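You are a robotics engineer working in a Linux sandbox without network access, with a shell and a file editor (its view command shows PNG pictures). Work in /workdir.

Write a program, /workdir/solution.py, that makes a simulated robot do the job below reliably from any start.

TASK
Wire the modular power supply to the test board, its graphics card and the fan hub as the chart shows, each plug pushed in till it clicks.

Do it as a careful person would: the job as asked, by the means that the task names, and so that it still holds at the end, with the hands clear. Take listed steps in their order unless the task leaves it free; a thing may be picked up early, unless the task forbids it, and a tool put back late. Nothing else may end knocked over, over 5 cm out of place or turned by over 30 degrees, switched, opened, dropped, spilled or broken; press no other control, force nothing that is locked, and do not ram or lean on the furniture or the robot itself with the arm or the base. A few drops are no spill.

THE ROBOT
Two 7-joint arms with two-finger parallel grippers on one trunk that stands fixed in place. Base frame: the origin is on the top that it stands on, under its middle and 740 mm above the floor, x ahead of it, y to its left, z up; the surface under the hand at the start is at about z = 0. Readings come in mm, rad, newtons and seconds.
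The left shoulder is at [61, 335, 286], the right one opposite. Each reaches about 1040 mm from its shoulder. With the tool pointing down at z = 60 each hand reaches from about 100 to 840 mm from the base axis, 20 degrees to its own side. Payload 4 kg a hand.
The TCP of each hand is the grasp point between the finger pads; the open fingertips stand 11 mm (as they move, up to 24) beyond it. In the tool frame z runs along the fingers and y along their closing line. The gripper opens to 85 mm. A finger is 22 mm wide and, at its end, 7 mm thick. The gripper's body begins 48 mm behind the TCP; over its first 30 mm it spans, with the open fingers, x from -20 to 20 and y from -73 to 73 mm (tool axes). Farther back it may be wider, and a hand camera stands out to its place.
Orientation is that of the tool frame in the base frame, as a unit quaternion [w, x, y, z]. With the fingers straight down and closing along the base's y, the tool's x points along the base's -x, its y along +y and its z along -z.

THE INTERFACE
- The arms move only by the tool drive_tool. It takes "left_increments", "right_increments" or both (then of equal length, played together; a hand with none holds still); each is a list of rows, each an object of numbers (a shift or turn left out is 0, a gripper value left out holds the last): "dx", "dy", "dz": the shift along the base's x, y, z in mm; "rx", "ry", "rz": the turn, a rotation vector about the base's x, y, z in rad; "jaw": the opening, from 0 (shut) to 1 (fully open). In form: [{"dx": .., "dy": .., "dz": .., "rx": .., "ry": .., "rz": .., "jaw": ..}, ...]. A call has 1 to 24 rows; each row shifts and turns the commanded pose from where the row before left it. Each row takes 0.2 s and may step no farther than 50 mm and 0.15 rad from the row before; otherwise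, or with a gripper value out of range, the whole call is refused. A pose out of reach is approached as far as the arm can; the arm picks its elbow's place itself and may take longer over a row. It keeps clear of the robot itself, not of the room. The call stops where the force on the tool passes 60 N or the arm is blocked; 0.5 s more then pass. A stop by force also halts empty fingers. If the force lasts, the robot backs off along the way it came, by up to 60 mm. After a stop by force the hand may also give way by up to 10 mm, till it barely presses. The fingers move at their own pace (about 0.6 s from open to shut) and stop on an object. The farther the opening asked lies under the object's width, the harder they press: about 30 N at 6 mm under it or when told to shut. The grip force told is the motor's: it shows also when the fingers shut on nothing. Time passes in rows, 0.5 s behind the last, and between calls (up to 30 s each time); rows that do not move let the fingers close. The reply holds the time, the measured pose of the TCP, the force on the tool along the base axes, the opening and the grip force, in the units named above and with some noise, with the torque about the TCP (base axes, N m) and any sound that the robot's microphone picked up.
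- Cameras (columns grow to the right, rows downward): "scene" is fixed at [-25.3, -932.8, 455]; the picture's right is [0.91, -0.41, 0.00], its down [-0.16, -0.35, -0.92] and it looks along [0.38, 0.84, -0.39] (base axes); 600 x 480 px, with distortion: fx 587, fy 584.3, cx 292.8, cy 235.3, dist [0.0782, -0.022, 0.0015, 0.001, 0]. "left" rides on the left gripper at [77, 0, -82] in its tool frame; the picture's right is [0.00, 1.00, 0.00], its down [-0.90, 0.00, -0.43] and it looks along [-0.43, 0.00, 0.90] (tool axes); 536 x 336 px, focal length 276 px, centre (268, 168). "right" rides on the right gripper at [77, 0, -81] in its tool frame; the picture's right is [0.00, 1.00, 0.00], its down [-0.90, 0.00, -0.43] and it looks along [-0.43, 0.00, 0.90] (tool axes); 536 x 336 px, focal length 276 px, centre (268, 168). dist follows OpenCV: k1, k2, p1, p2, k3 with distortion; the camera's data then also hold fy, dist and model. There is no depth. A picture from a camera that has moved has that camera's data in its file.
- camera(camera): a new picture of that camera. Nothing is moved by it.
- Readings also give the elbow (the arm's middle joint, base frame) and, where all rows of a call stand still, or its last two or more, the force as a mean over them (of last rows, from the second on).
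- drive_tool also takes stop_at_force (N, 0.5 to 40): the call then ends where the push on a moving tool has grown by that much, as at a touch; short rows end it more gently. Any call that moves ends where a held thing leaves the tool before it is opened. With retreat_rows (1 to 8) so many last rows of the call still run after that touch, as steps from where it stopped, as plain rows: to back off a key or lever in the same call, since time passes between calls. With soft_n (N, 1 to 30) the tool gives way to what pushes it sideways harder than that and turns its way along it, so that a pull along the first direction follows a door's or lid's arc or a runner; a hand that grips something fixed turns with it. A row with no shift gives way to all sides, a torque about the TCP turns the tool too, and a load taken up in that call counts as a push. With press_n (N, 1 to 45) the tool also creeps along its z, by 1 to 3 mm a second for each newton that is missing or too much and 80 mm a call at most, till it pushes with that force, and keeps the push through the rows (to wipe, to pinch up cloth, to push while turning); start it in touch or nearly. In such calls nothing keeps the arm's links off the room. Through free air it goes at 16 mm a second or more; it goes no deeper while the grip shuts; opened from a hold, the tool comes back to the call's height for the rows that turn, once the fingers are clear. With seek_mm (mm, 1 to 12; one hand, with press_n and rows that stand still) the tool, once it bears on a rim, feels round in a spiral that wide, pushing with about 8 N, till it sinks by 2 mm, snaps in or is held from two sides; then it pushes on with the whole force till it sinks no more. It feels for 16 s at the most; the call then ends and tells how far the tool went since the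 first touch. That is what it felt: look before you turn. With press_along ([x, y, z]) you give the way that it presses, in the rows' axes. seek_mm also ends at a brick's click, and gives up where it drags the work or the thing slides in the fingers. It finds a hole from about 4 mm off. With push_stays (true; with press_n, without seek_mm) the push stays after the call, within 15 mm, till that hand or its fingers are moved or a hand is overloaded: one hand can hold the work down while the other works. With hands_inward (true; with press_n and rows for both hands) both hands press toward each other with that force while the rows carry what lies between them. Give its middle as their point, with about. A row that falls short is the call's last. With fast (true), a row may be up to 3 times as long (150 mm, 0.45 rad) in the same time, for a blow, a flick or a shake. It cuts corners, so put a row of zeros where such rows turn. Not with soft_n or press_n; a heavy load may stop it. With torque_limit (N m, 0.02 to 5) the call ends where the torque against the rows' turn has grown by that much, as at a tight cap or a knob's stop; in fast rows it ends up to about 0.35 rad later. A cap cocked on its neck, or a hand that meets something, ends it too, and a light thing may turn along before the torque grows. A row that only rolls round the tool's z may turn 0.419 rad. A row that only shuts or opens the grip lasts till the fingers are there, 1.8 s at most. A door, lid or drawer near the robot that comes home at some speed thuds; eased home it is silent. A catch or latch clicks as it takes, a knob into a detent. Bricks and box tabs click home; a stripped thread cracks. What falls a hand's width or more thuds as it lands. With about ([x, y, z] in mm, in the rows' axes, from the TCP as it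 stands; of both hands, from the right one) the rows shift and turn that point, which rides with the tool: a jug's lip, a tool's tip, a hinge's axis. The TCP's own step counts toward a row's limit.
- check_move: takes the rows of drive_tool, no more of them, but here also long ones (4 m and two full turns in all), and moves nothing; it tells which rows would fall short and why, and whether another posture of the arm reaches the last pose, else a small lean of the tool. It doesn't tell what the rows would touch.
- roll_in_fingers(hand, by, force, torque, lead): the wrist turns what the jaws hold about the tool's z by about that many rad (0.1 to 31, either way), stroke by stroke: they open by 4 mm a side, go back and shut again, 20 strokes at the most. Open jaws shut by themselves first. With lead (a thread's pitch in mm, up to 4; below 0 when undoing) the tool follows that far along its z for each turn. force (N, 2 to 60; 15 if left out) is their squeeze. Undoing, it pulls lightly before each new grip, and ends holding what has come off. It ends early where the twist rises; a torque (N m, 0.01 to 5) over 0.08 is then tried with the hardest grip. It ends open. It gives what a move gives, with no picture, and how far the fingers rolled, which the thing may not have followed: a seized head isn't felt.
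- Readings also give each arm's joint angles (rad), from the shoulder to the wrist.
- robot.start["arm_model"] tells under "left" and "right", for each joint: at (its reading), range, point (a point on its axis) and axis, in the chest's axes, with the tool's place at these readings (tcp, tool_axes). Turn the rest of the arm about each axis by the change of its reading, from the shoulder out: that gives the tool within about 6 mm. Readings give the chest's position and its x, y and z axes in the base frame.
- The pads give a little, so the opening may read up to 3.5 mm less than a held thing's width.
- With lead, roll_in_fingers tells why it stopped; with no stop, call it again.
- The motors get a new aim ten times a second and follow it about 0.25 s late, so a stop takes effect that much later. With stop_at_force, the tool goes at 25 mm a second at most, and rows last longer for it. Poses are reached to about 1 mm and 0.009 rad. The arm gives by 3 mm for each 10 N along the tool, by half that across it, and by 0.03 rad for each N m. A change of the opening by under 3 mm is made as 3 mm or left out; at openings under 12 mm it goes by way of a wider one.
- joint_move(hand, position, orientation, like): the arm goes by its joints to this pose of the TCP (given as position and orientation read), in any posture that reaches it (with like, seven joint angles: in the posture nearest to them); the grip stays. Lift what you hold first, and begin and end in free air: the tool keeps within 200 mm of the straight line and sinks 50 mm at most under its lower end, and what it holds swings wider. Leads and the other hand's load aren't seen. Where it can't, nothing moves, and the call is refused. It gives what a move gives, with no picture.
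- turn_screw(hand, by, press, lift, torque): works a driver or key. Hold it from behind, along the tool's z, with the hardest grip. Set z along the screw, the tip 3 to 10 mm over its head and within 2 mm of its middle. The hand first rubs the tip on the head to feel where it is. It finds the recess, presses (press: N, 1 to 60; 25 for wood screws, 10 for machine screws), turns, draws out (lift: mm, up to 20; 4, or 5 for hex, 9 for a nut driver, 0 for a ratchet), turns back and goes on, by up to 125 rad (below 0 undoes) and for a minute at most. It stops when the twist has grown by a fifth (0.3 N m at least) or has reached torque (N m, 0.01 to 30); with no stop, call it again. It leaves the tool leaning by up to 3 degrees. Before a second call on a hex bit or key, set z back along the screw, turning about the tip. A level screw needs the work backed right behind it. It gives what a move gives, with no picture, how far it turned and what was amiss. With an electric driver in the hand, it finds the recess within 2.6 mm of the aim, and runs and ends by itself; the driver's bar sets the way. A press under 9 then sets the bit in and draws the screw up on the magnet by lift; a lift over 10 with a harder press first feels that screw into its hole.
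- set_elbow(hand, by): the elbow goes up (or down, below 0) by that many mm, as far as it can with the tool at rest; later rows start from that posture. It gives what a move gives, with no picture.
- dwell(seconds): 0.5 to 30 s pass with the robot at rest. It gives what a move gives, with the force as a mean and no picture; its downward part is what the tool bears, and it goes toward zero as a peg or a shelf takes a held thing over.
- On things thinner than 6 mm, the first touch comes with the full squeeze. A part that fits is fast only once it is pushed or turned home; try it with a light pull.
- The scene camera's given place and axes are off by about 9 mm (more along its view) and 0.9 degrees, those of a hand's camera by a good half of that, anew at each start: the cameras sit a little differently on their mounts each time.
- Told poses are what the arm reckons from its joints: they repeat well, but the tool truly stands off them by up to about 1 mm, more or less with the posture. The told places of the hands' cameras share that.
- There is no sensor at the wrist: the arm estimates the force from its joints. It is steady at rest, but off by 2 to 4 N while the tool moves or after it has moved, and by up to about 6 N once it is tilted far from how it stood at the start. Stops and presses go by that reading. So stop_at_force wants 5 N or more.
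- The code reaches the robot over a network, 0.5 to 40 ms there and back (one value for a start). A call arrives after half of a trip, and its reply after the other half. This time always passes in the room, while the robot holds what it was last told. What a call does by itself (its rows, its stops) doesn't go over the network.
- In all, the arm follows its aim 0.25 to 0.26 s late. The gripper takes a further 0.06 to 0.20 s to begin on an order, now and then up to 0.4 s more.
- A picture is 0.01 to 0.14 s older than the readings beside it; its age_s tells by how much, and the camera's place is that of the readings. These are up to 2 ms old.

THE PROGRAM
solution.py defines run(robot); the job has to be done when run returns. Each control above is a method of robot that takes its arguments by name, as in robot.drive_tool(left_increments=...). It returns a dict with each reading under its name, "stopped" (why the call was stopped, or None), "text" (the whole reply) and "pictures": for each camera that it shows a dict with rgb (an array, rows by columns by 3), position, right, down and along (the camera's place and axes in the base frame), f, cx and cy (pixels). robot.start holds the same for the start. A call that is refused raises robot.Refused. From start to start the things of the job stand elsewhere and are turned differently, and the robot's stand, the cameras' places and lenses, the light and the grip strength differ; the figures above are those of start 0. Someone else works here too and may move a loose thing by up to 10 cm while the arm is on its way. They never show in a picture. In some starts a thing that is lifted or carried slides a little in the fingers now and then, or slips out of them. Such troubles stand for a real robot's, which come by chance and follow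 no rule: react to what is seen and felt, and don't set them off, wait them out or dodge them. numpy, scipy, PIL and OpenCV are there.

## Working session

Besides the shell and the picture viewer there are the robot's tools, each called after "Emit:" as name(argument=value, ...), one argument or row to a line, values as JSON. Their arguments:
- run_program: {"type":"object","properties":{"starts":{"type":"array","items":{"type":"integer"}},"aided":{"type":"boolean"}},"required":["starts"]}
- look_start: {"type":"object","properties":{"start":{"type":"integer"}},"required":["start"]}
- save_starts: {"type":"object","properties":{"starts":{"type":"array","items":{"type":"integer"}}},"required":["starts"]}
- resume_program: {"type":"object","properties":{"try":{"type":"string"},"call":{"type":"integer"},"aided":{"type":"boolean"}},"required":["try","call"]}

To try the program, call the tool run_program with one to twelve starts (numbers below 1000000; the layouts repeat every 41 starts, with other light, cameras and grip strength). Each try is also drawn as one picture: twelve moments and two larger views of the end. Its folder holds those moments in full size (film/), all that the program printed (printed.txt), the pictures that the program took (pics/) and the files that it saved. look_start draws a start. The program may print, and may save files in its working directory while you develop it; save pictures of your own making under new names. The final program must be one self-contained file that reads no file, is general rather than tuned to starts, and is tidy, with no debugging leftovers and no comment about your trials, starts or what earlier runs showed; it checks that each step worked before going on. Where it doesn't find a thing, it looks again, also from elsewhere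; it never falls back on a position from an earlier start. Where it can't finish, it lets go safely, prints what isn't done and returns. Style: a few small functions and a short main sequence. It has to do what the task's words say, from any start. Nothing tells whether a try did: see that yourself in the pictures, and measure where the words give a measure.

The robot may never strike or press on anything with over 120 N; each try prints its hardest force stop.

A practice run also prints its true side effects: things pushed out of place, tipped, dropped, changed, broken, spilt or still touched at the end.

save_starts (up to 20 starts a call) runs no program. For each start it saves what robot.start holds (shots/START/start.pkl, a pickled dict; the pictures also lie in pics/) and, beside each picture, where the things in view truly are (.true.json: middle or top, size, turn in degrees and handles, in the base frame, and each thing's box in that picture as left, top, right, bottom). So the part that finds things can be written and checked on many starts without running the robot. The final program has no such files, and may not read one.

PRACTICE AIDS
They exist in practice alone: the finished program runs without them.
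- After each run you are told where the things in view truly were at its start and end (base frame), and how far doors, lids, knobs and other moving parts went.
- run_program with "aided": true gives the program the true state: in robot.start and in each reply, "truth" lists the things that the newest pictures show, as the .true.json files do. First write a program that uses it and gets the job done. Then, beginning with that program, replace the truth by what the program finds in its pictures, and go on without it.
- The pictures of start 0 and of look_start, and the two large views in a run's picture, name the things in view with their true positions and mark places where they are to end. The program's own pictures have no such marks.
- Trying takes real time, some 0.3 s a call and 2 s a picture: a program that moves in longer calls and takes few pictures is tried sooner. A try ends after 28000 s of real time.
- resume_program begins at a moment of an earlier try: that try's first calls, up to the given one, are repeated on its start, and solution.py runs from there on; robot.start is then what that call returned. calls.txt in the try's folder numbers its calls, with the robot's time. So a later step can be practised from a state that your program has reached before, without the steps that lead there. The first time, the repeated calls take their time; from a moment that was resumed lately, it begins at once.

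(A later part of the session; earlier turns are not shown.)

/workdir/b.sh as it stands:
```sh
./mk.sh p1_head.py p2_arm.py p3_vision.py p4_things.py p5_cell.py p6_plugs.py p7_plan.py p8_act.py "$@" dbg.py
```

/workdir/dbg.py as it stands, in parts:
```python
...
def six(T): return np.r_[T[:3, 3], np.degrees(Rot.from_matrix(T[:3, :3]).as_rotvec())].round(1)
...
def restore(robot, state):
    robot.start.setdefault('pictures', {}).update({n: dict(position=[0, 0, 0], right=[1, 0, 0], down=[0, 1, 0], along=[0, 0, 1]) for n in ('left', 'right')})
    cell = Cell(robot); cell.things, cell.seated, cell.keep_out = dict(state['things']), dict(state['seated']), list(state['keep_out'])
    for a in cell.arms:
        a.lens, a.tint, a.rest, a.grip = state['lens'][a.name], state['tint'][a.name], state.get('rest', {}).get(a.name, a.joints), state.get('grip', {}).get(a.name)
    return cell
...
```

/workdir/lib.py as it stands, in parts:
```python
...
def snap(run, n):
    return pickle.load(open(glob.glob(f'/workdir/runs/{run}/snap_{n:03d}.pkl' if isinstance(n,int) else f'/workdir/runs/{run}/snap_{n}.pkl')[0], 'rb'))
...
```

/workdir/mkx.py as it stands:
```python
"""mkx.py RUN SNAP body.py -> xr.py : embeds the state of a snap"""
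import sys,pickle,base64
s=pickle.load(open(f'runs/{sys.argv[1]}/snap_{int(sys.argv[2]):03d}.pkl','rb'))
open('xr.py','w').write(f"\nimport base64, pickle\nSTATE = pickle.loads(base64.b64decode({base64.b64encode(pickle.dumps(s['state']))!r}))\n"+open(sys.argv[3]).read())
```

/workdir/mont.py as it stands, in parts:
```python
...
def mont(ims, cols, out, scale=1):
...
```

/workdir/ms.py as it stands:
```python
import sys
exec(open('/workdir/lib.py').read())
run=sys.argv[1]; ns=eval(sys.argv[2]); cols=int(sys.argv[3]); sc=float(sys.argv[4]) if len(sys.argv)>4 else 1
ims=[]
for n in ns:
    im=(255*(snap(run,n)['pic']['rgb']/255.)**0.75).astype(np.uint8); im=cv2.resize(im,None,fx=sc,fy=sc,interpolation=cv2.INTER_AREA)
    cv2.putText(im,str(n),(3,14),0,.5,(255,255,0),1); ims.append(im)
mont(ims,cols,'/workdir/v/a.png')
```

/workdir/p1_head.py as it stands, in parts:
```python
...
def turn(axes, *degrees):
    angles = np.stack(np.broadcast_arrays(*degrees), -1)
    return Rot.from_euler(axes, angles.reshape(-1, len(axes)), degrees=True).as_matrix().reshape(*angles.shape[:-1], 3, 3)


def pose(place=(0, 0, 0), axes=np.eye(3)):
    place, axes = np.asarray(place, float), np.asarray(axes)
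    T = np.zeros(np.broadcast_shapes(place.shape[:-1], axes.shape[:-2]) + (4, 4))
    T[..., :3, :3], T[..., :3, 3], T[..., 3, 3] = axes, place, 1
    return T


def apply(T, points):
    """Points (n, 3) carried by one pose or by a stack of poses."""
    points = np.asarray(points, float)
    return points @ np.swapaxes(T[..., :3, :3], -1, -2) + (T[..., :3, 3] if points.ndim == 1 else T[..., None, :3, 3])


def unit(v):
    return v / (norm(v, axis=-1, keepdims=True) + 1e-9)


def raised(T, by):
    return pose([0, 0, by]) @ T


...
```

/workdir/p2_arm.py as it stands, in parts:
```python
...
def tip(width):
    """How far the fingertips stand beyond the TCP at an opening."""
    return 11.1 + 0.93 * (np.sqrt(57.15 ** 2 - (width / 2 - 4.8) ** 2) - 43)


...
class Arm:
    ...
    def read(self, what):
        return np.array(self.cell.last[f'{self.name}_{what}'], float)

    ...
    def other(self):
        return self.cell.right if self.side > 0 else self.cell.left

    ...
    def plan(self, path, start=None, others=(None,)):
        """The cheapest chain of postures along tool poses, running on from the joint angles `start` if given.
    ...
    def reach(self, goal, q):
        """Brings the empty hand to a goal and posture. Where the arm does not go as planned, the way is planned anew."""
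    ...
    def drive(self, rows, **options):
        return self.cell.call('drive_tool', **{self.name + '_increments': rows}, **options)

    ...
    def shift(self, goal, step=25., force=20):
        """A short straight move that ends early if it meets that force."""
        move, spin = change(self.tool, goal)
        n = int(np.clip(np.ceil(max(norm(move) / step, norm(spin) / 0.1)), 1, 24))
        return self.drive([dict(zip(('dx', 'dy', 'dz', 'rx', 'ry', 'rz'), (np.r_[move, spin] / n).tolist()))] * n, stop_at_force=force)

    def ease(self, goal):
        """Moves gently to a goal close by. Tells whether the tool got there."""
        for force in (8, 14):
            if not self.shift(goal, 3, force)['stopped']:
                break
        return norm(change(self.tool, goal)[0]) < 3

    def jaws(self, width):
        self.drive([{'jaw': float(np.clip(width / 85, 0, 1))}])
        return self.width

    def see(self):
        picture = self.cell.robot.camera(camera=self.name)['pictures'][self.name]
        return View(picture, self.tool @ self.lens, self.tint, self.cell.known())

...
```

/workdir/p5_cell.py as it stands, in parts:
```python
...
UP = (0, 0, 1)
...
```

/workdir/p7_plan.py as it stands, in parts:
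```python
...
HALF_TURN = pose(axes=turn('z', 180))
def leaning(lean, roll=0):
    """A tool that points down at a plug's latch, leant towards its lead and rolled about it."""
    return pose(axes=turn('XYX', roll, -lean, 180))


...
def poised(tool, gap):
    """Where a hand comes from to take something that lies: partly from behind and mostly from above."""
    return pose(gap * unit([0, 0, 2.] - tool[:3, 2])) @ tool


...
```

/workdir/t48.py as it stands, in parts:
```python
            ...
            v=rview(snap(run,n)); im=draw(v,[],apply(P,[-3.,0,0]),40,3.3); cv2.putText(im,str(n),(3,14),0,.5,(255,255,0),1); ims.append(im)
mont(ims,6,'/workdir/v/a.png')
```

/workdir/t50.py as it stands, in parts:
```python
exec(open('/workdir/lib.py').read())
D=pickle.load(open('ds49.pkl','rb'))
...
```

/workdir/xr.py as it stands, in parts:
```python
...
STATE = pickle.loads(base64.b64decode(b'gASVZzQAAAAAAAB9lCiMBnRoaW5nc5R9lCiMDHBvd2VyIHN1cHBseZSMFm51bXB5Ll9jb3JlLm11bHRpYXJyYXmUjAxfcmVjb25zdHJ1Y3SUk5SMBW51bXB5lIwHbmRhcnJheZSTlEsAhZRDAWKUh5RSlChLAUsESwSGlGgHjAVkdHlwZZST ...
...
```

```bash
cd /workdir && for s in 83 68 76; do echo == $s; sed -n '/^inner/,$p' runs/033_start$s/log.txt | sed 's/{head pan[^}]*}//' | grep -v ' jm ' | cut -c1-150; done; grep snap runs/033_start83/log.txt | tr '\n' ' '; python3 ms.py 033_start83 "[8,9,-1+15,16]" 2 1.6 || true
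```

```text
== 83
inner [ 53.1 170.2   5.2   0.9   1.   27. ]
    #80 snap 16 left
grip 0 (6.4806838008189995, 1)
    #81 dr l 136.2 [308.8, 158.7, 204.7] F [2.0, -0.1, -0.2] T [0.28, 0.17, 0.05] w 32.7 0.0   
    #85 dr l 145.4 [407.3, 238.6, 42.4] F [-0.4, 0.5, 0.4] T [-0.04, -0.06, 0.17] w 32.7 0.1 {'stop_at_force': 20}  
    #86 dr l 147.1 [407.5, 238.2, 27.5] F [-0.2, 0.8, -0.4] T [-0.1, 0.11, 0.26] w 32.7 0.1 {'stop_at_force': 8}  
    #87 dr l 148.1 [407.5, 238.2, 27.5] F [-0.3, 0.8, -0.1] T [-0.06, 0.1, 0.26] w 18.8 30.0   
    #88 dr l 149.2 [407.1, 237.5, 41.1] F [-3.7, -1.4, -2.1] T [0.0, 0.02, -0.18] w 18.8 29.9 {'stop_at_force': 20}  
    #89 snap 17 left
    #90 dr l 150.2 [408.0, 238.1, 40.4] F [-6.5, -3.5, -2.5] T [0.04, 0.07, -0.1] w 18.8 29.2 {'stop_at_force': 12}  
    #91 dr l 151.1 [409.4, 238.6, 39.6] F [-10.0, -5.1, -3.0] T [-0.14, 0.26, -0.09] w 18.8 29.1 {'stop_at_force': 12}  
    #92 dr l 152.0 [410.5, 239.0, 38.9] F [-14.5, -7.7, -3.3] T [-0.1, 0.18, -0.02] w 18.8 29.7 {'stop_at_force': 12}  
    #93 dr l 152.9 [411.5, 239.4, 38.7] F [-18.7, -9.7, -3.5] T [-0.12, 0.16, -0.09] w 18.8 30.1 {'stop_at_force': 12}  
    #94 dr l 153.8 [412.6, 240.2, 38.1] F [-22.4, -11.6, -4.9] T [-0.16, 0.23, 0.0] w 18.8 29.7 {'stop_at_force': 12}  
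    #95 snap 18 left
== 68
inner [ 34.8 138.    5.2   0.5  -0.3  31.3]
    #81 snap 16 left
grip -10 (9.328215197718752, 1)
    #82 dr l 145.4 [334.3, 205.7, 198.5] F [-0.8, 0.7, 1.0] T [-0.05, -0.23, 0.03] w 32.8 0.0   {'head pan, tilt': [0.014, 1.07]}
    #85 dr l 150.7 [393.2, 209.2, 43.1] F [-0.7, -0.5, 1.2] T [0.0, -0.31, 0.0] w 32.8 0.0 {'stop_at_force': 20}  {'head pan, tilt': [0.014, 1.07]}
    #86 dr l 152.4 [393.5, 208.3, 26.8] F [-0.7, 0.6, 0.5] T [-0.2, -0.16, 0.06] w 32.8 0.1 {'stop_at_force': 8}  {'head pan, tilt': [0.014, 1.07]}
    #87 dr l 153.3 [393.7, 208.4, 26.9] F [0.5, 0.7, 1.1] T [-0.2, -0.06, 0.05] w 19.2 34.6   {'head pan, tilt': [0.014, 1.07]}
    #88 dr l 154.4 [391.6, 207.9, 39.0] F [-3.5, -3.0, -5.9] T [-0.06, -0.13, -0.24] w 18.8 34.8 {'stop_at_force': 20}  {'head pan, tilt': [0.014, 1.0
    #89 snap 17 left
    #90 dr l 155.4 [393.0, 208.9, 38.3] F [-7.3, -4.2, -6.9] T [-0.26, -0.28, -0.05] w 18.8 35.0 {'stop_at_force': 12}  {'head pan, tilt': [0.014, 1.0
    #91 dr l 156.3 [394.1, 209.4, 38.3] F [-11.1, -7.5, -8.0] T [-0.2, -0.25, -0.02] w 18.8 34.9 {'stop_at_force': 12}  {'head pan, tilt': [0.014, 1.0
    #92 dr l 157.3 [395.3, 210.0, 37.7] F [-13.5, -8.8, -7.0] T [-0.28, -0.16, -0.03] w 18.8 34.3 {'stop_at_force': 12}  {'head pan, tilt': [0.014, 1.
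    #93 dr l 158.2 [396.5, 211.4, 36.8] F [-18.1, -11.2, -6.4] T [-0.28, -0.23, 0.05] w 18.8 34.9 {'stop_at_force': 12}  {'head pan, tilt': [0.014, 1.
    #94 dr l 159.1 [397.5, 211.6, 36.3] F [-21.9, -13.5, -7.3] T [-0.23, -0.18, -0.03] w 18.8 35.3 {'stop_at_force': 12}  {'head pan, tilt': [0.014, 1
    #95 snap 18 left
== 76
inner [ 19.4 161.7   5.   -0.2   0.8  30.9]
    #77 snap 16 left
grip -10 (7.1203933582285615, 5)
    #78 dr l 132.6 [308.1, 162.1, 194.1] F [2.1, 0.2, -1.1] T [-0.04, 0.19, 0.02] w 32.9 0.1   
    #82 dr l 141.8 [377.5, 231.7, 44.2] F [1.1, 0.6, 0.9] T [-0.11, 0.05, 0.03] w 32.9 0.0 {'stop_at_force': 20}  
    #83 dr l 143.5 [376.7, 231.8, 28.0] F [1.0, 1.6, 1.3] T [-0.27, -0.01, 0.05] w 32.9 0.1 {'stop_at_force': 8}  
    #84 dr l 144.6 [376.7, 231.9, 27.9] F [1.1, 1.7, 1.2] T [-0.27, 0.0, 0.06] w 18.9 41.9   
    #85 dr l 145.7 [375.9, 231.2, 42.5] F [-1.7, -1.5, -1.3] T [-0.13, 0.02, -0.17] w 18.9 41.2 {'stop_at_force': 20}  
    #86 snap 17 left
    #87 dr l 146.8 [377.2, 231.4, 41.1] F [-4.8, -3.7, -1.3] T [-0.17, 0.09, -0.07] w 18.9 41.5 {'stop_at_force': 12}  
    #88 dr l 147.7 [378.7, 231.9, 40.6] F [-8.0, -6.1, -2.6] T [-0.21, 0.2, -0.13] w 18.9 42.2 {'stop_at_force': 12}  
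    #89 dr l 148.6 [379.8, 232.5, 40.3] F [-12.1, -7.8, -4.2] T [-0.27, 0.23, -0.02] w 18.9 42.0 {'stop_at_force': 12}  
    #90 dr l 149.5 [380.7, 233.2, 39.3] F [-16.2, -10.6, -4.5] T [-0.23, 0.2, 0.0] w 18.9 41.0 {'stop_at_force': 12}  
    #91 dr l 150.5 [382.1, 233.7, 38.5] F [-19.6, -12.1, -5.4] T [-0.59, 0.4, -0.03] w 18.9 41.7 {'stop_at_force': 12}  
    #92 dr l 151.4 [383.4, 234.6, 38.4] F [-23.1, -14.1, -5.4] T [-0.55, 0.4, 0.01] w 18.9 41.2 {'stop_at_force': 12}  
    #93 snap 18 left
    #3 snap 0 left     #5 snap 1 left     #8 snap 2 left     #11 snap 3 right     #16 snap 4 right     #19 snap 5 right     #33 snap 6 left     #38 snap 7 left     #45 snap 8 left     #50 snap 9 left     #54 snap 10 left     #57 snap 11 left     #61 snap 12 left     #66 snap 13 left     #71 snap 14 left     #76 snap 15 left     #80 snap 16 left     #89 snap 17 left     #95 snap 18 left 
```

```bash
cd /workdir && cat > t72.py <<'E'
import sys
exec(open('/workdir/lib.py').read())
ims=[]
for run in ('033_start83','033_start68','033_start76'):
  for n in (8,9,16):
    im=(255*(snap(run,n)['pic']['rgb']/255.)**0.65).astype(np.uint8)
    im=im[40:240,118:418] if n<16 else im[0:267,68:468]
    im=cv2.resize(im,(630,420),interpolation=cv2.INTER_CUBIC)
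    cv2.putText(im,run[-2:]+' '+str(n),(3,14),0,.5,(255,255,0),1); ims.append(im)
mont(ims,3,'/workdir/v/a.png')
E
python3 t72.py
```

```text
(no output)
```

View /workdir/v/a.png

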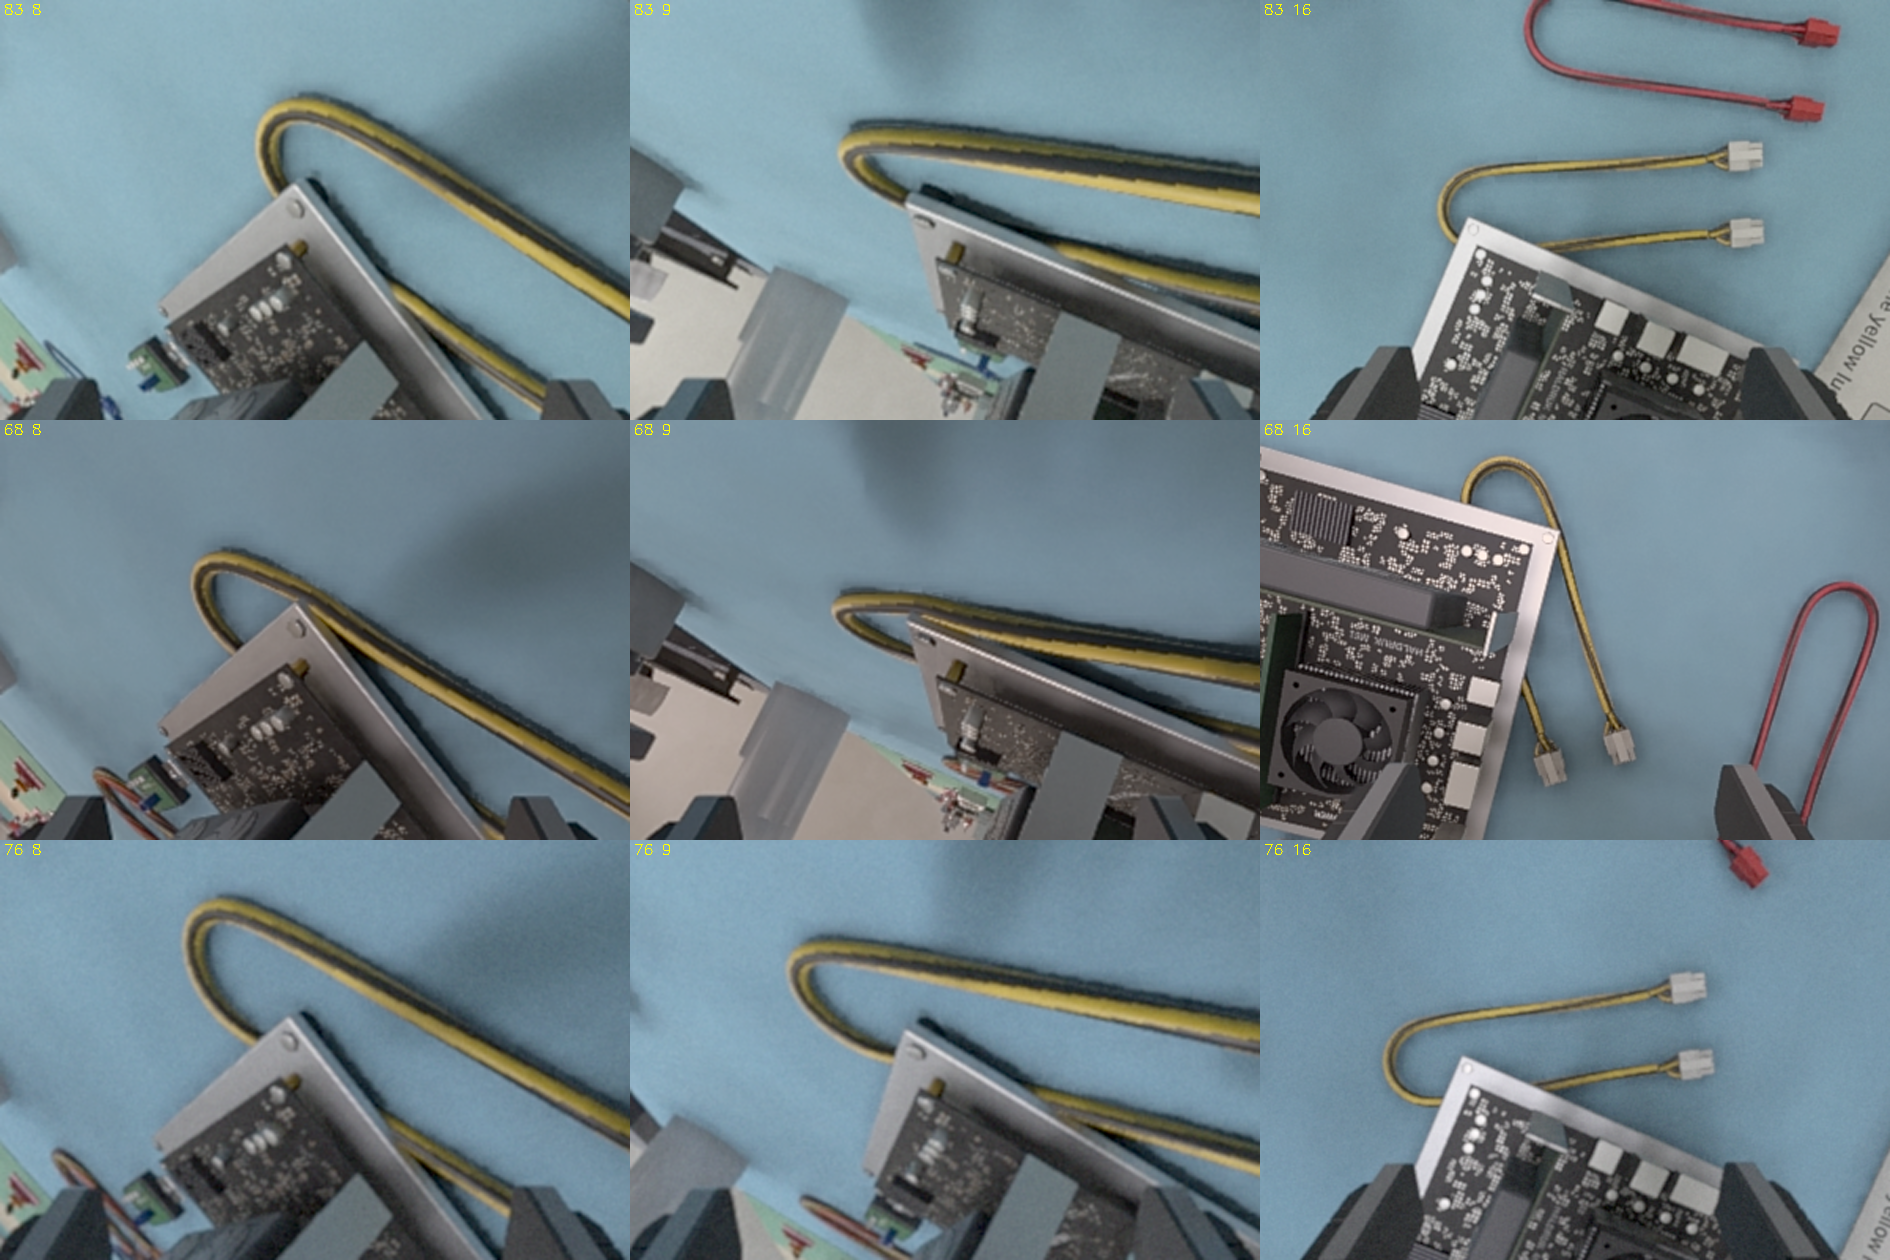

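```bash
cd /workdir && cat > y1.py <<'E'

def run(robot):
    cell = restore(robot, STATE)
    arm = cell.left
    B = cell.things['test board'][0]
    def show():
        cell.robot.camera(camera='scene')
        print('lead', [apply(inv(B), np.array(t['corners'])).round().tolist() for t in LOG.truth if t['name'].startswith('eight')])
    arm.shift(pose([0, 0, 8]) @ arm.tool, 5)
    for k in range(60):
        P = arm.plug; F = arm.force * [1, 1, 0]
        u = unit(-F) if norm(F) > 6 else unit(P[:3, 0] * [1, 1, 0])
        side = np.cross(UP, u)
        yaw = np.clip(np.arctan2(np.cross(P[:3, 0], u)[2], P[:3, 0] @ u), -0.1, 0.14)
        move = u * np.clip(0.6 * (20 - norm(F)), -6, 8) + 7 * side * (norm(F) > 10)
        arm.drive([dict(dx=move[0] / 2, dy=move[1] / 2, rz=yaw / 2)] * 2, stop_at_force=12)
        print('P', six(inv(B) @ arm.plug), round(norm(arm.force), 1))
        if arm.width < 12: break
        if k % 10 == 9: show()
        if np.degrees(np.arctan2(u[1], u[0])) % 360 > 165: break
    show(); arm.see()
E
python3 mkx.py 033_start83 17 y1.py && ./b.sh xr.py
```

```text
(no output)
```

Emit:
resume_program(
  try="033_start83",
  call=88,
  aided=true,
)

```text
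start 83: the program ran to its end; ended at 203 s after 69 calls; force stops 0; side effects: wire cpu plug b is still touched; picture: runs/034_start83/film.png
truly, at the start (base frame, mm): twenty-four-pin power lead middle [401.0, -305.0, 6.0]; black twenty-four-pin plug middle [499.0, -271.0, 7.0], turned -96.0 degrees; black twenty-four-pin plug middle [490.0, -357.0, 7.0], turned -96.0 degrees; eight-pin power lead middle [292.0, 207.0, 4.0]; white eight-pin plug middle [382.0, 283.0, 7.0], turned -62.0 degrees; white eight-pin plug middle [406.0, 237.0, 7.0], turned -62.0 degrees; six-pin power lead middle [296.0, 325.0, 4.0]; red six-pin plug middle [393.0, 378.0, 7.0], turned -74.0 degrees; red six-pin plug middle [406.0, 330.0, 7.0], turned -74.0 degrees; four-pin power lead middle [227.0, -545.0, 3.0]; blue four-pin plug middle [289.0, -472.0, 7.0], turned -57.0 degrees; blue four-pin plug middle [318.0, -518.0, 7.0], turned -57.0 degrees; wiring chart middle [607.0, 213.0, 133.0], turned -96.0 degrees
truly, at the end (base frame, mm): twenty-four-pin power lead middle [401.0, -305.0, 6.0]; black twenty-four-pin plug middle [499.0, -271.0, 7.0], turned -96.0 degrees; black twenty-four-pin plug middle [490.0, -357.0, 7.0], turned -96.0 degrees; eight-pin power lead middle [272.0, 213.0, 10.0]; white eight-pin plug middle [382.0, 283.0, 7.0], turned -62.0 degrees; white eight-pin plug middle [242.0, 292.0, 53.0], turned 21.0 degrees; six-pin power lead middle [296.0, 325.0, 4.0]; red six-pin plug middle [406.0, 330.0, 7.0], turned -74.0 degrees; four-pin power lead middle [227.0, -545.0, 3.0]; blue four-pin plug middle [289.0, -472.0, 7.0], turned -57.0 degrees; blue four-pin plug middle [318.0, -518.0, 7.0], turned -57.0 degrees; wiring chart middle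 [607.0, 213.0, 133.0], turned -96.0 degrees
0 ok; 0 pops; [-121.   229.6   52.     4.3   12.; P [-121.   229.6   52.     4.3   12.; P [-121.   229.6   52.     4.3   12.; P [-121.   229.6   52.     4.3   12.; P [-121.   229.6   52.     4.3   12.; P [-121.   229.6   52.     4.3   12.; lead [[[4.0, 203.0, 5.0], [-109.0, 1; lead [[[4.0, 203.0, 5.0], [-109.0, 1
```

```bash
cd /workdir && grep -E '^(P|lead)|stopped' runs/034_start83/log.txt | cut -c1-220 | uniq | head -50; grep -E ' dr ' runs/034_start83/log.txt | sed -n 18,24p | cut -c1-260; python3 ms.py 034_start83 "[0,1,2,7]" 2 1.5 2>&1 | tail -1
```

```text
P [ 53.5 169.7  25.2   0.7   1.9  26.8] 13.4
P [ 51.8 176.3  24.2   0.8   2.3  28.4] 18.7
P [ 48.1 182.7  23.5   0.7   2.5  34. ] 19.3
P [ 44.6 188.4  22.9   0.6   2.5  34.2] 21.0
P [ 40.7 193.3  23.3   0.6   2.2  37.9] 19.4
P [ 35.9 199.   23.6   0.6   2.2  40.9] 22.1
P [ 31.8 203.2  23.8   0.5   2.3  43.1] 20.6
P [ 26.1 208.4  24.8   0.1   2.4  46.7] 21.4
P [ 20.9 212.6  24.7   0.4   2.1  50.4] 21.4
P [ 15.3 216.9  24.7   0.4   2.5  55. ] 18.8
lead [[[4.0, 203.0, 5.0], [4.0, 203.0, 5.0], [-146.0, 112.0, 4.0], [-132.0, 85.0, 3.0]]]
P [  9.9 221.3  24.2   0.4   2.4  56.3] 20.1
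P [  4.4 225.1  24.9   0.2   2.7  57.4] 21.8
P [ -2.  228.5  24.4  -0.1   2.5  62.9] 19.5
P [ -7.8 231.6  24.3   0.1   2.2  64.2] 19.9
P [-13.3 234.3  24.8   0.    2.3  67.4] 21.6
P [-19.3 236.7  24.8  -0.4   2.4  68.1] 20.6
P [-26.6 238.9  25.1  -0.4   2.3  74. ] 21.2
P [-32.6 240.7  24.9  -0.5   2.2  72.6] 20.0
P [-40.  242.5  25.4  -0.4   2.6  78.6] 21.2
P [-46.2 243.9  25.4  -0.2   2.6  78.3] 20.2
lead [[[4.0, 203.0, 5.0], [-52.0, 212.0, 25.0], [-146.0, 112.0, 4.0], [-121.0, 82.0, 2.0]]]
P [-52.7 245.1  25.4  -0.4   2.5  82.2] 21.1
P [-60.2 245.6  25.6  -0.5   2.4  86.9] 21.0
P [-65.7 246.4  26.7  -0.6   2.3  89.1] 20.0
P [-66.9 246.7  26.7  -0.4   2.4  88.1] 21.5
P [-71.9 245.3  29.1   0.3   2.9  88.7] 18.2
P [-74.2 245.   30.3   0.3   3.5  90.1] 18.1
P [-77.5 244.5  30.9   0.7   3.9  91.2] 17.9
P [-80.6 244.   32.8   0.7   4.4  93.2] 18.9
P [-83.1 243.3  34.    1.4   4.8  93.9] 17.2
P [-83.7 243.3  34.6   1.3   4.8  94.5] 17.5
lead [[[4.0, 203.0, 5.0], [-81.0, 211.0, 32.0], [-146.0, 101.0, 4.0], [-110.0, 84.0, 3.0]]]
P [-87.2 242.3  35.7   1.6   5.1  96.3] 15.4
P [-89.8 241.4  37.6   1.9   5.6  96.5] 16.8
P [-93.3 241.   38.9   2.2   6.4  96.6] 18.5
P [-96.6 239.8  39.6   2.3   6.8  97.8] 18.2
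P [-98.5 239.3  40.7   2.5   7.4 101.7] 19.1
P [-101.3  238.    41.7    2.8    7.7  101.8] 18.5
P [-103.2  237.5   42.8    3.2    8.4  105. ] 19.3
P [-106.3  236.    44.3    3.5    8.7  106.1] 18.7
P [-106.3  236.1   44.2    3.5    8.7  106.1] 18.6
P [-111.   234.3   46.     4.1    9.2  105.4] 18.4
lead [[[4.0, 203.0, 5.0], [-102.0, 203.0, 42.0], [-146.0, 101.0, 4.0], [-110.0, 84.0, 3.0]]]
P [-112.3  233.7   46.5    4.1   10.   107. ] 18.9
P [-114.3  232.8   47.5    4.3   10.   107.3] 18.5
P [-115.6  232.4   48.3    4.3   10.4  107.9] 20.4
P [-117.3  231.2   49.6    4.4   11.1  108.2] 19.1
P [-119.1  230.6   50.3    4.3   11.4  108.6] 20.5
P [-120.6  229.1   51.8    4.4   12.1  109.3] 21.0
    #19 dr l 165.7 [332.0, 304.6, 47.5] F [-6.1, -19.6, -5.4] T [0.15, 0.11, 0.01] w 18.8 30.1 {'stop_at_force': 12}  
    #20 dr l 166.6 [325.8, 306.4, 47.3] F [-3.8, -18.8, -5.7] T [0.09, 0.32, 0.04] w 18.8 29.2 {'stop_at_force': 12}  
    #21 dr l 167.5 [319.2, 308.2, 47.9] F [-4.1, -19.8, -6.4] T [0.04, 0.16, -0.08] w 18.8 29.3 {'stop_at_force': 12}  
    #22 dr l 168.5 [313.0, 309.5, 47.8] F [-2.5, -19.3, -5.3] T [0.06, 0.11, -0.02] w 18.8 29.6 {'stop_at_force': 12}  
    #24 dr l 169.4 [306.8, 310.7, 47.8] F [-1.2, -20.4, -5.3] T [0.17, 0.17, -0.01] w 18.8 29.8 {'stop_at_force': 12}  
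    #25 dr l 170.4 [299.8, 311.2, 48.0] F [-0.3, -20.1, -5.9] T [0.02, 0.12, -0.06] w 18.8 29.6 {'stop_at_force': 12}  
    #26 dr l 171.7 [294.4, 312.0, 49.1] F [-0.9, -19.4, -4.8] T [-0.38, -0.03, 0.12] w 18.8 29.7 {'stop_at_force': 12}  
```

```bash
cd /workdir && grep -E '^lead' runs/034_start83/log.txt | cut -c1-220; grep -E ' dr ' runs/034_start83/log.txt | tail -2 | cut -c1-360; ls runs/034_start83/ runs/034_start83/film; python3 -c "
exec(open('lib.py').read())
ims=[cv2.resize(snap('034_start83',n)['pic']['rgb'][200:400,100:350],None,fx=3,fy=3,interpolation=cv2.INTER_CUBIC) for n in (0,2,4,6)]
mont(ims,2,'v/a.png')"
```

```text
lead [[[4.0, 203.0, 5.0], [4.0, 203.0, 5.0], [-146.0, 112.0, 4.0], [-132.0, 85.0, 3.0]]]
lead [[[4.0, 203.0, 5.0], [-52.0, 212.0, 25.0], [-146.0, 112.0, 4.0], [-121.0, 82.0, 2.0]]]
lead [[[4.0, 203.0, 5.0], [-81.0, 211.0, 32.0], [-146.0, 101.0, 4.0], [-110.0, 84.0, 3.0]]]
lead [[[4.0, 203.0, 5.0], [-102.0, 203.0, 42.0], [-146.0, 101.0, 4.0], [-110.0, 84.0, 3.0]]]
lead [[[4.0, 203.0, 5.0], [-109.0, 198.0, 47.0], [-146.0, 101.0, 4.0], [-110.0, 84.0, 3.0]]]
lead [[[4.0, 203.0, 5.0], [-109.0, 198.0, 46.0], [-146.0, 101.0, 4.0], [-110.0, 84.0, 3.0]]]
lead [[[4.0, 203.0, 5.0], [-109.0, 198.0, 46.0], [-146.0, 101.0, 4.0], [-110.0, 84.0, 3.0]]]
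    #65 dr l 201.8 [244.5, 297.4, 74.1] F [7.7, -17.7, -10.6] T [0.21, -0.01, 0.01] w 18.8 29.9 {'stop_at_force': 12}  
    #66 dr l 202.5 [244.5, 297.4, 74.1] F [7.8, -17.7, -10.6] T [0.22, 0.01, 0.01] w 18.8 30.1 {'stop_at_force': 12}  
runs/034_start83/:
calls.pkl
calls.txt
film
film.png
log.txt
pics
printed.txt
snap_000.pkl
snap_001.pkl
snap_002.pkl
snap_003.pkl
snap_004.pkl
snap_005.pkl
snap_006.pkl
snap_007.pkl
solution.py

runs/034_start83/film:
00_0s.png
01_16s.png
02_40s.png
03_57s.png
04_78s.png
05_96s.png
06_108s.png
07_139s.png
08_159s.png
09_178s.png
10_195s.png
11_203s.png
```

View /workdir/v/a.png

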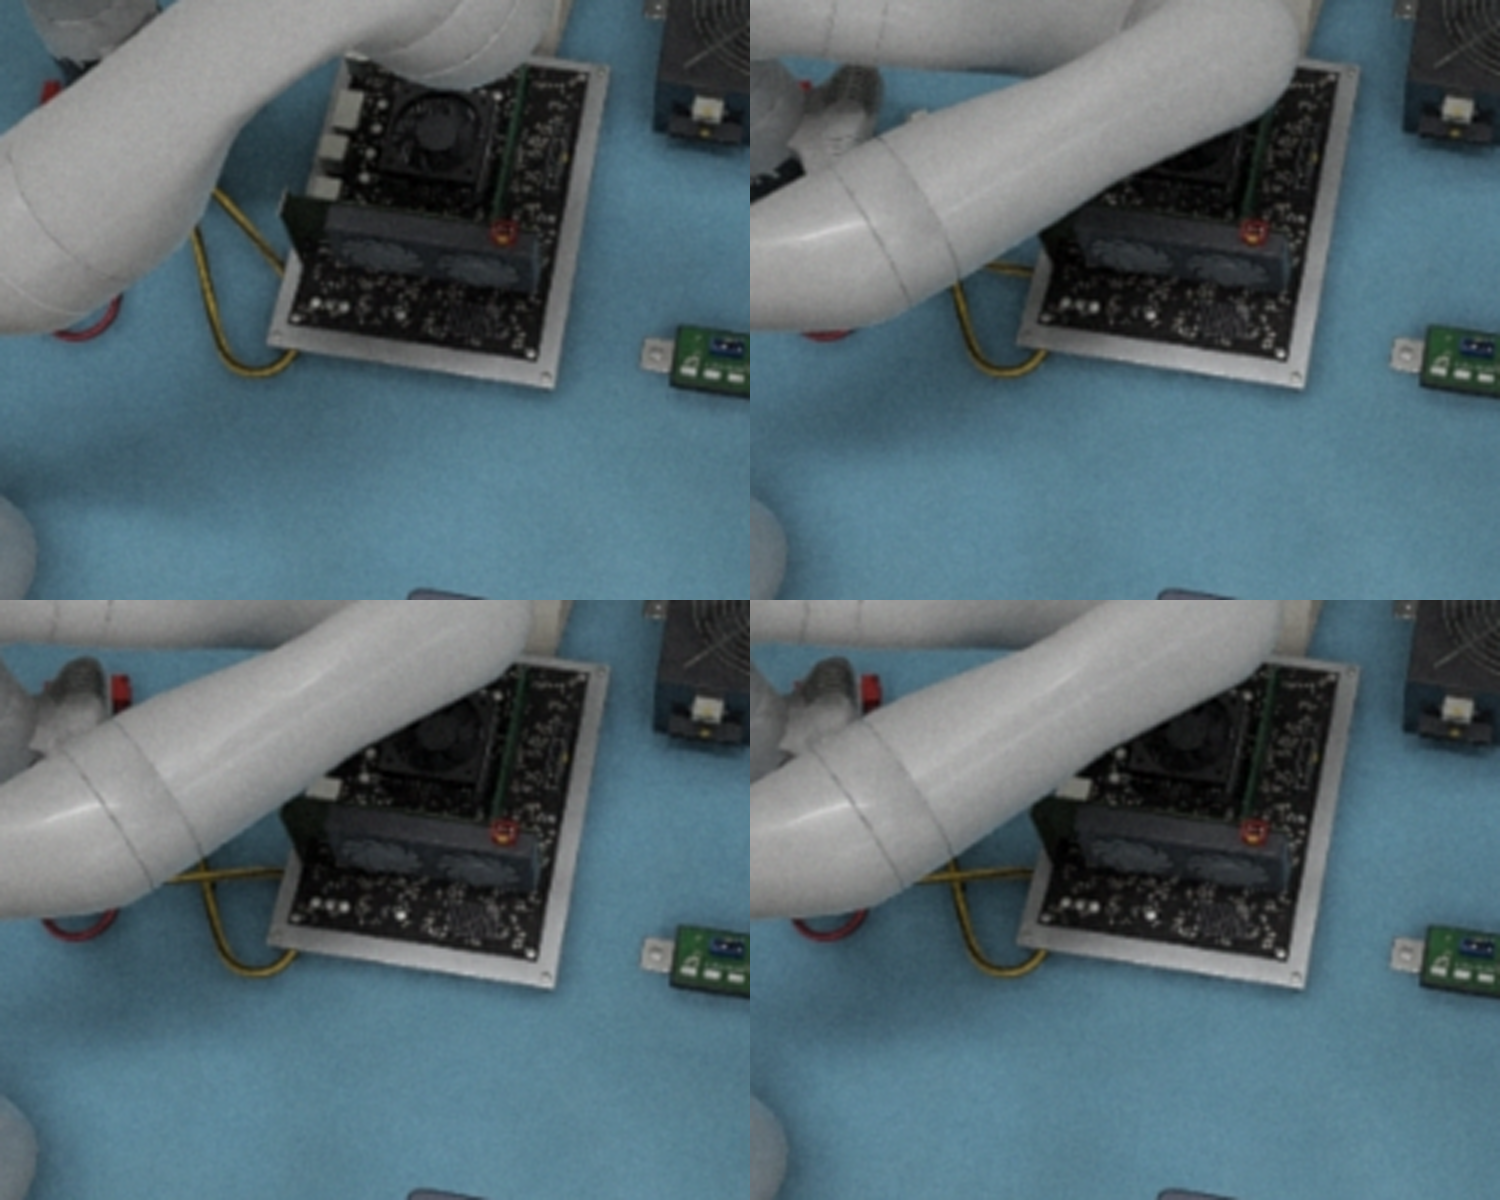

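```bash
cd /workdir && cat > y1.py <<'E'

def run(robot):
    cell = restore(robot, STATE)
    arm = cell.left
    B = cell.things['test board'][0]
    def show():
        cell.robot.camera(camera='scene')
        print('lead', [apply(inv(B), np.array(t['corners'])).round().tolist() for t in LOG.truth if t['name'].startswith('eight')])
    arm.shift(pose([0, 0, 4]) @ arm.tool, 5)
    want = 15
    for k in range(70):
        P = arm.plug; F = arm.force * [1, 1, 0]
        u = unit(-F) if norm(F) > 6 else unit(P[:3, 0] * [1, 1, 0])
        side = np.cross(UP, u); a = np.degrees(np.arctan2(u[1], u[0])) % 360
        if a > 105: want += 1.5
        move = u * np.clip(0.6 * (min(want, 48) - norm(F)), -6, 8) + 10 * side * (norm(F) > 9) * (a < 125)
        arm.drive([dict(dx=move[0] / 2, dy=move[1] / 2)] * 2, stop_at_force=12)
        print('P', six(inv(B) @ arm.plug)[:3], round(a), round(norm(arm.force), 1), arm.width)
        if arm.width < 12 or want > 55: break
        if k % 10 == 9: show()
    show(); arm.see()
E
python3 mkx.py 033_start76 17 y1.py && ./b.sh xr.py
```

```text
(no output)
```

Emit:
resume_program(
  try="033_start76",
  call=85,
  aided=true,
)

```text
start 76: the program ran to its end; ended at 176 s after 35 calls; force stops 0; side effects: none; picture: runs/035_start76/film.png
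truly, at the start (base frame, mm): twenty-four-pin power lead middle [241.0, -326.0, 6.0]; black twenty-four-pin plug middle [336.0, -284.0, 7.0], turned -90.0 degrees; black twenty-four-pin plug middle [335.0, -370.0, 7.0], turned -90.0 degrees; eight-pin power lead middle [264.0, 190.0, 4.0]; white eight-pin plug middle [347.0, 273.0, 7.0], turned -58.0 degrees; white eight-pin plug middle [375.0, 229.0, 7.0], turned -58.0 degrees; six-pin power lead middle [261.0, 429.0, 4.0]; red six-pin plug middle [370.0, 414.0, 7.0], turned -111.0 degrees; four-pin power lead middle [367.0, -465.0, 3.0]; blue four-pin plug middle [443.0, -408.0, 7.0], turned -70.0 degrees; blue four-pin plug middle [462.0, -459.0, 7.0], turned -70.0 degrees; wiring chart middle [640.0, 208.0, 133.0], turned -87.0 degrees
truly, at the end (base frame, mm): twenty-four-pin power lead middle [241.0, -326.0, 6.0]; black twenty-four-pin plug middle [336.0, -284.0, 7.0], turned -90.0 degrees; black twenty-four-pin plug middle [335.0, -370.0, 7.0], turned -90.0 degrees; eight-pin power lead middle [252.0, 194.0, 5.0]; white eight-pin plug middle [273.0, 267.0, 11.0], turned -34.0 degrees; six-pin power lead middle [261.0, 429.0, 4.0]; red six-pin plug middle [370.0, 414.0, 7.0], turned -111.0 degrees; red six-pin plug middle [352.0, 367.0, 7.0], turned -111.0 degrees; four-pin power lead middle [367.0, -465.0, 3.0]; blue four-pin plug middle [443.0, -408.0, 7.0], turned -70.0 degrees; blue four-pin plug middle [462.0, -459.0, 7.0], turned -70.0 degrees; wiring chart middle [640.0, 208.0, 133.0], turned -87.0 degrees
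0 ok; 0 pops; 8 27.7 20.3; P [-98.5 196.4  30.6] 121 10.7 20.3; P [-99.3 196.   32.2] 124 6.4 19.9; P [-93.7 198.7  31.6] 31 10.8 19.9; P [-95.4 198.4  33.9] 102 5.0 19.9; P [-89.9 201.5  34.1] 31 8.3 19.6; P [-88.  201.9  34.5] 100 7.9 19.6; P [-94.4 211.6  33.2] 120 3.0 7.7; lead [[[-32.0, 189.0, 5.0], [-32.0,
```

```bash
cd /workdir && grep -E '^(P|lead)|stopped' runs/035_start76/log.txt | cut -c1-180 | uniq | head -80
```

```text
P [ 20.9 160.8  21.3] 31 11.9 18.9
P [ 16.  169.   21.3] 32 16.0 18.9
P [ 10.1 175.3  21.3] 44 16.7 18.9
P [  2.8 181.   21.5] 54 15.1 18.9
P [ -4.4 185.3  21.9] 64 14.4 18.9
P [-12.5 189.1  21.7] 69 15.7 18.9
P [-21.1 191.4  22. ] 80 15.8 18.9
P [-30.1 192.7  22.5] 85 14.6 18.9
P [-39.  193.   22.8] 95 14.6 19.2
P [-47.7 192.1  22.9] 102 14.6 19.2
lead [[[-32.0, 189.0, 5.0], [-32.0, 189.0, 5.0], [-174.0, 89.0, 4.0], [-147.0, 60.0, 4.0]]]
P [-56.5 190.2  23.6] 107 15.2 19.2
P [-57.3 191.4  23.3] 125 17.3 19.2
P [-65.4 188.5  24.2] 121 19.4 19.2
P [-66.  189.2  24.1] 129 19.8 19.6
P [-73.8 185.3  24.4] 125 19.2 19.6
P [-75.  186.3  24.8] 130 22.3 19.2
P [-76.6 187.3  25.2] 127 22.3 19.6
P [-77.6 189.   25.5] 126 25.0 19.6
P [-80.2 191.8  25.9] 128 20.5 20.3
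P [-82.6 195.2  26.4] 125 26.0 20.6
lead [[[-32.0, 189.0, 5.0], [-32.0, 189.0, 5.0], [-174.0, 89.0, 4.0], [-147.0, 60.0, 4.0]]]
P [-90.4 193.7  27.3] 124 23.8 20.6
P [-94.6 196.5  27.8] 134 28.5 20.6
P [-96.9 198.8  28.4] 128 27.7 20.3
    #27 dr l 169.1 [258.2, 267.7, 53.5] F [5.2, -7.8, 5.1] T [-0.67, -0.13, 0.08] w 20.3 41.4 {'stop_at_force': 12} stopped in row 1 (left hand): the force on the tool changed by a
P [-98.5 196.4  30.6] 121 10.7 20.3
    #28 dr l 170.3 [257.4, 267.3, 55.1] F [3.8, -3.9, 3.3] T [-0.56, -0.1, 0.05] w 19.9 41.2 {'stop_at_force': 12} stopped in row 2 (left hand): the force on the tool changed by as
P [-99.3 196.   32.2] 124 6.4 19.9
P [-93.7 198.7  31.6] 31 10.8 19.9
    #30 dr l 172.4 [261.0, 270.2, 56.7] F [1.3, -4.7, 0.9] T [-0.6, -0.16, 0.0] w 19.9 41.6 {'stop_at_force': 12} stopped in row 2 (left hand): the force on the tool changed by as 
P [-95.4 198.4  33.9] 102 5.0 19.9
P [-89.9 201.5  34.1] 31 8.3 19.6
    #32 dr l 174.6 [268.3, 274.0, 57.3] F [3.8, -6.6, 2.2] T [-0.53, -0.01, 0.01] w 19.6 41.8 {'stop_at_force': 12} stopped in row 2 (left hand): the force on the tool changed by a
P [-88.  201.9  34.5] 100 7.9 19.6
    #33 dr l 175.5 [262.1, 283.2, 56.0] F [2.8, 0.2, -1.0] T [-0.07, 0.18, -0.24] w 7.7 0.0 {'stop_at_force': 12} stopped in row 2 (left hand): the held thing left the tool; the co
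P [-94.4 211.6  33.2] 120 3.0 7.7
lead [[[-32.0, 189.0, 5.0], [-32.0, 189.0, 5.0], [-174.0, 89.0, 4.0], [-147.0, 60.0, 4.0]]]
```

```bash
cd /workdir && cat > y1.py <<'E'

def run(robot):
    cell = restore(robot, STATE)
    arm = cell.left
    B = cell.things['test board'][0]
    def show():
        cell.robot.camera(camera='scene')
        print('lead', [apply(inv(B), np.array(t['corners'])).round().tolist() for t in LOG.truth if t['name'].startswith('eight')])
    P = B @ pose([19.4, 161.7, 5], turn('z', 30.9))
    L = P @ pose([-44, 0, -1])
    pivot = apply(B, [-83., 101, 0])
    def swung(T, a): return pose(pivot) @ pose(axes=turn('z', a)) @ pose(-pivot) @ T
    best = []
    for lean in (0, -15, 15, -30, 30):
      for H in (pose(), HALF_TURN):
        G = L @ leaning(lean) @ pose([0, 0, 3 - tip(8)]) @ H
        c, chain = arm.plan([poised(G, 60), G] + [raised(swung(G, a), 15) for a in range(0, 111, 22)], None, [arm.other.rest])
        best.append((c + abs(lean) / 10, lean, G, chain))
    print([(round(b[0]), b[1]) for b in best])
    c, lean, G, chain = min(best, key=lambda b: b[0])
    arm.jaws(24); arm.reach(poised(G, 60), chain[0]); arm.shift(poised(G, 15)); arm.ease(G); arm.jaws(0)
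    arm.grip = Record(pose=inv(L) @ arm.tool, width=arm.width)
    arm.shift(pose([0, 0, 12]) @ arm.tool, 5)
    want = 12
    for k in range(70):
        P = arm.plug; F = arm.force * [1, 1, 0]
        u = unit((P[:3, 3] - pivot) * [1, 1, 0]) if norm(F) < 14 else unit(-F)
        side = np.cross(UP, u); a = np.degrees(np.arctan2(u[1], u[0])) % 360
        if a > 105: want += 1.5
        yaw = np.clip(np.arctan2(np.cross(P[:3, 0], u)[2], P[:3, 0] @ u), -0.1, 0.14)
        move = u * np.clip(0.6 * (min(want, 50) - norm(F)), -6, 8) + 7 * side * (norm(F) > 6) * (a < 125)
        arm.drive([dict(dx=move[0] / 2, dy=move[1] / 2, rz=yaw / 2)] * 2)
        print('P', six(inv(B) @ arm.plug)[:3], round(a), round(norm(arm.force), 1), arm.width)
        if arm.width < 2 or want > 62: break
        if k % 10 == 9: show()
    show(); arm.see()
E
python3 mkx.py 033_start76 16 y1.py && ./b.sh xr.py
```

```text
(no output)
```

Emit:
resume_program(
  try="033_start76",
  call=77,
  aided=true,
)

```text
start 76: the program ran to its end; ended at 193 s after 64 calls; force stops 0; side effects: wire cpu lead is still touched; picture: runs/036_start76/film.png
truly, at the start (base frame, mm): twenty-four-pin power lead middle [241.0, -326.0, 6.0]; black twenty-four-pin plug middle [336.0, -284.0, 7.0], turned -90.0 degrees; black twenty-four-pin plug middle [335.0, -370.0, 7.0], turned -90.0 degrees; eight-pin power lead middle [264.0, 190.0, 4.0]; white eight-pin plug middle [347.0, 273.0, 7.0], turned -58.0 degrees; white eight-pin plug middle [375.0, 229.0, 7.0], turned -58.0 degrees; six-pin power lead middle [261.0, 429.0, 4.0]; red six-pin plug middle [370.0, 414.0, 7.0], turned -111.0 degrees; four-pin power lead middle [367.0, -465.0, 3.0]; blue four-pin plug middle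 [443.0, -408.0, 7.0], turned -70.0 degrees; blue four-pin plug middle [462.0, -459.0, 7.0], turned -70.0 degrees; wiring chart middle [640.0, 208.0, 133.0], turned -87.0 degrees
truly, at the end (base frame, mm): twenty-four-pin power lead middle [241.0, -326.0, 6.0]; black twenty-four-pin plug middle [336.0, -284.0, 7.0], turned -90.0 degrees; black twenty-four-pin plug middle [335.0, -370.0, 7.0], turned -90.0 degrees; eight-pin power lead middle [241.0, 197.0, 5.0]; white eight-pin plug middle [301.0, 308.0, 7.0], turned -34.0 degrees; white eight-pin plug middle [234.0, 265.0, 9.0], turned 30.0 degrees; six-pin power lead middle [261.0, 429.0, 4.0]; red six-pin plug middle [370.0, 414.0, 7.0], turned -111.0 degrees; red six-pin plug middle [352.0, 367.0, 7.0], turned -111.0 degrees; four-pin power lead middle [367.0, -465.0, 3.0]; blue four-pin plug middle [443.0, -408.0, 7.0], turned -70.0 degrees; blue four-pin plug middle [462.0, -459.0, 7.0], turned -70.0 degrees; wiring chart middle [640.0, 208.0, 133.0], turned -87.0 degrees
0 ok; 0 pops; [-111.2  161.7   11.1] 128 2.5 6.6; P [-109.1  162.9   11.7] 115 12.8 6.; P [-109.1  162.9   11.7] 113 12.7 6.; P [-109.4  162.7   12.1] 113 14.3 6.; P [-109.   163.    11.4] 113 14.8 6.; P [-109.4  162.6   12.1] 113 15.0 6.; P [-110.   162.1   12.4] 113 16.7 6.; lead [[[-72.0, 219.0, 5.0], [-72.0,
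```

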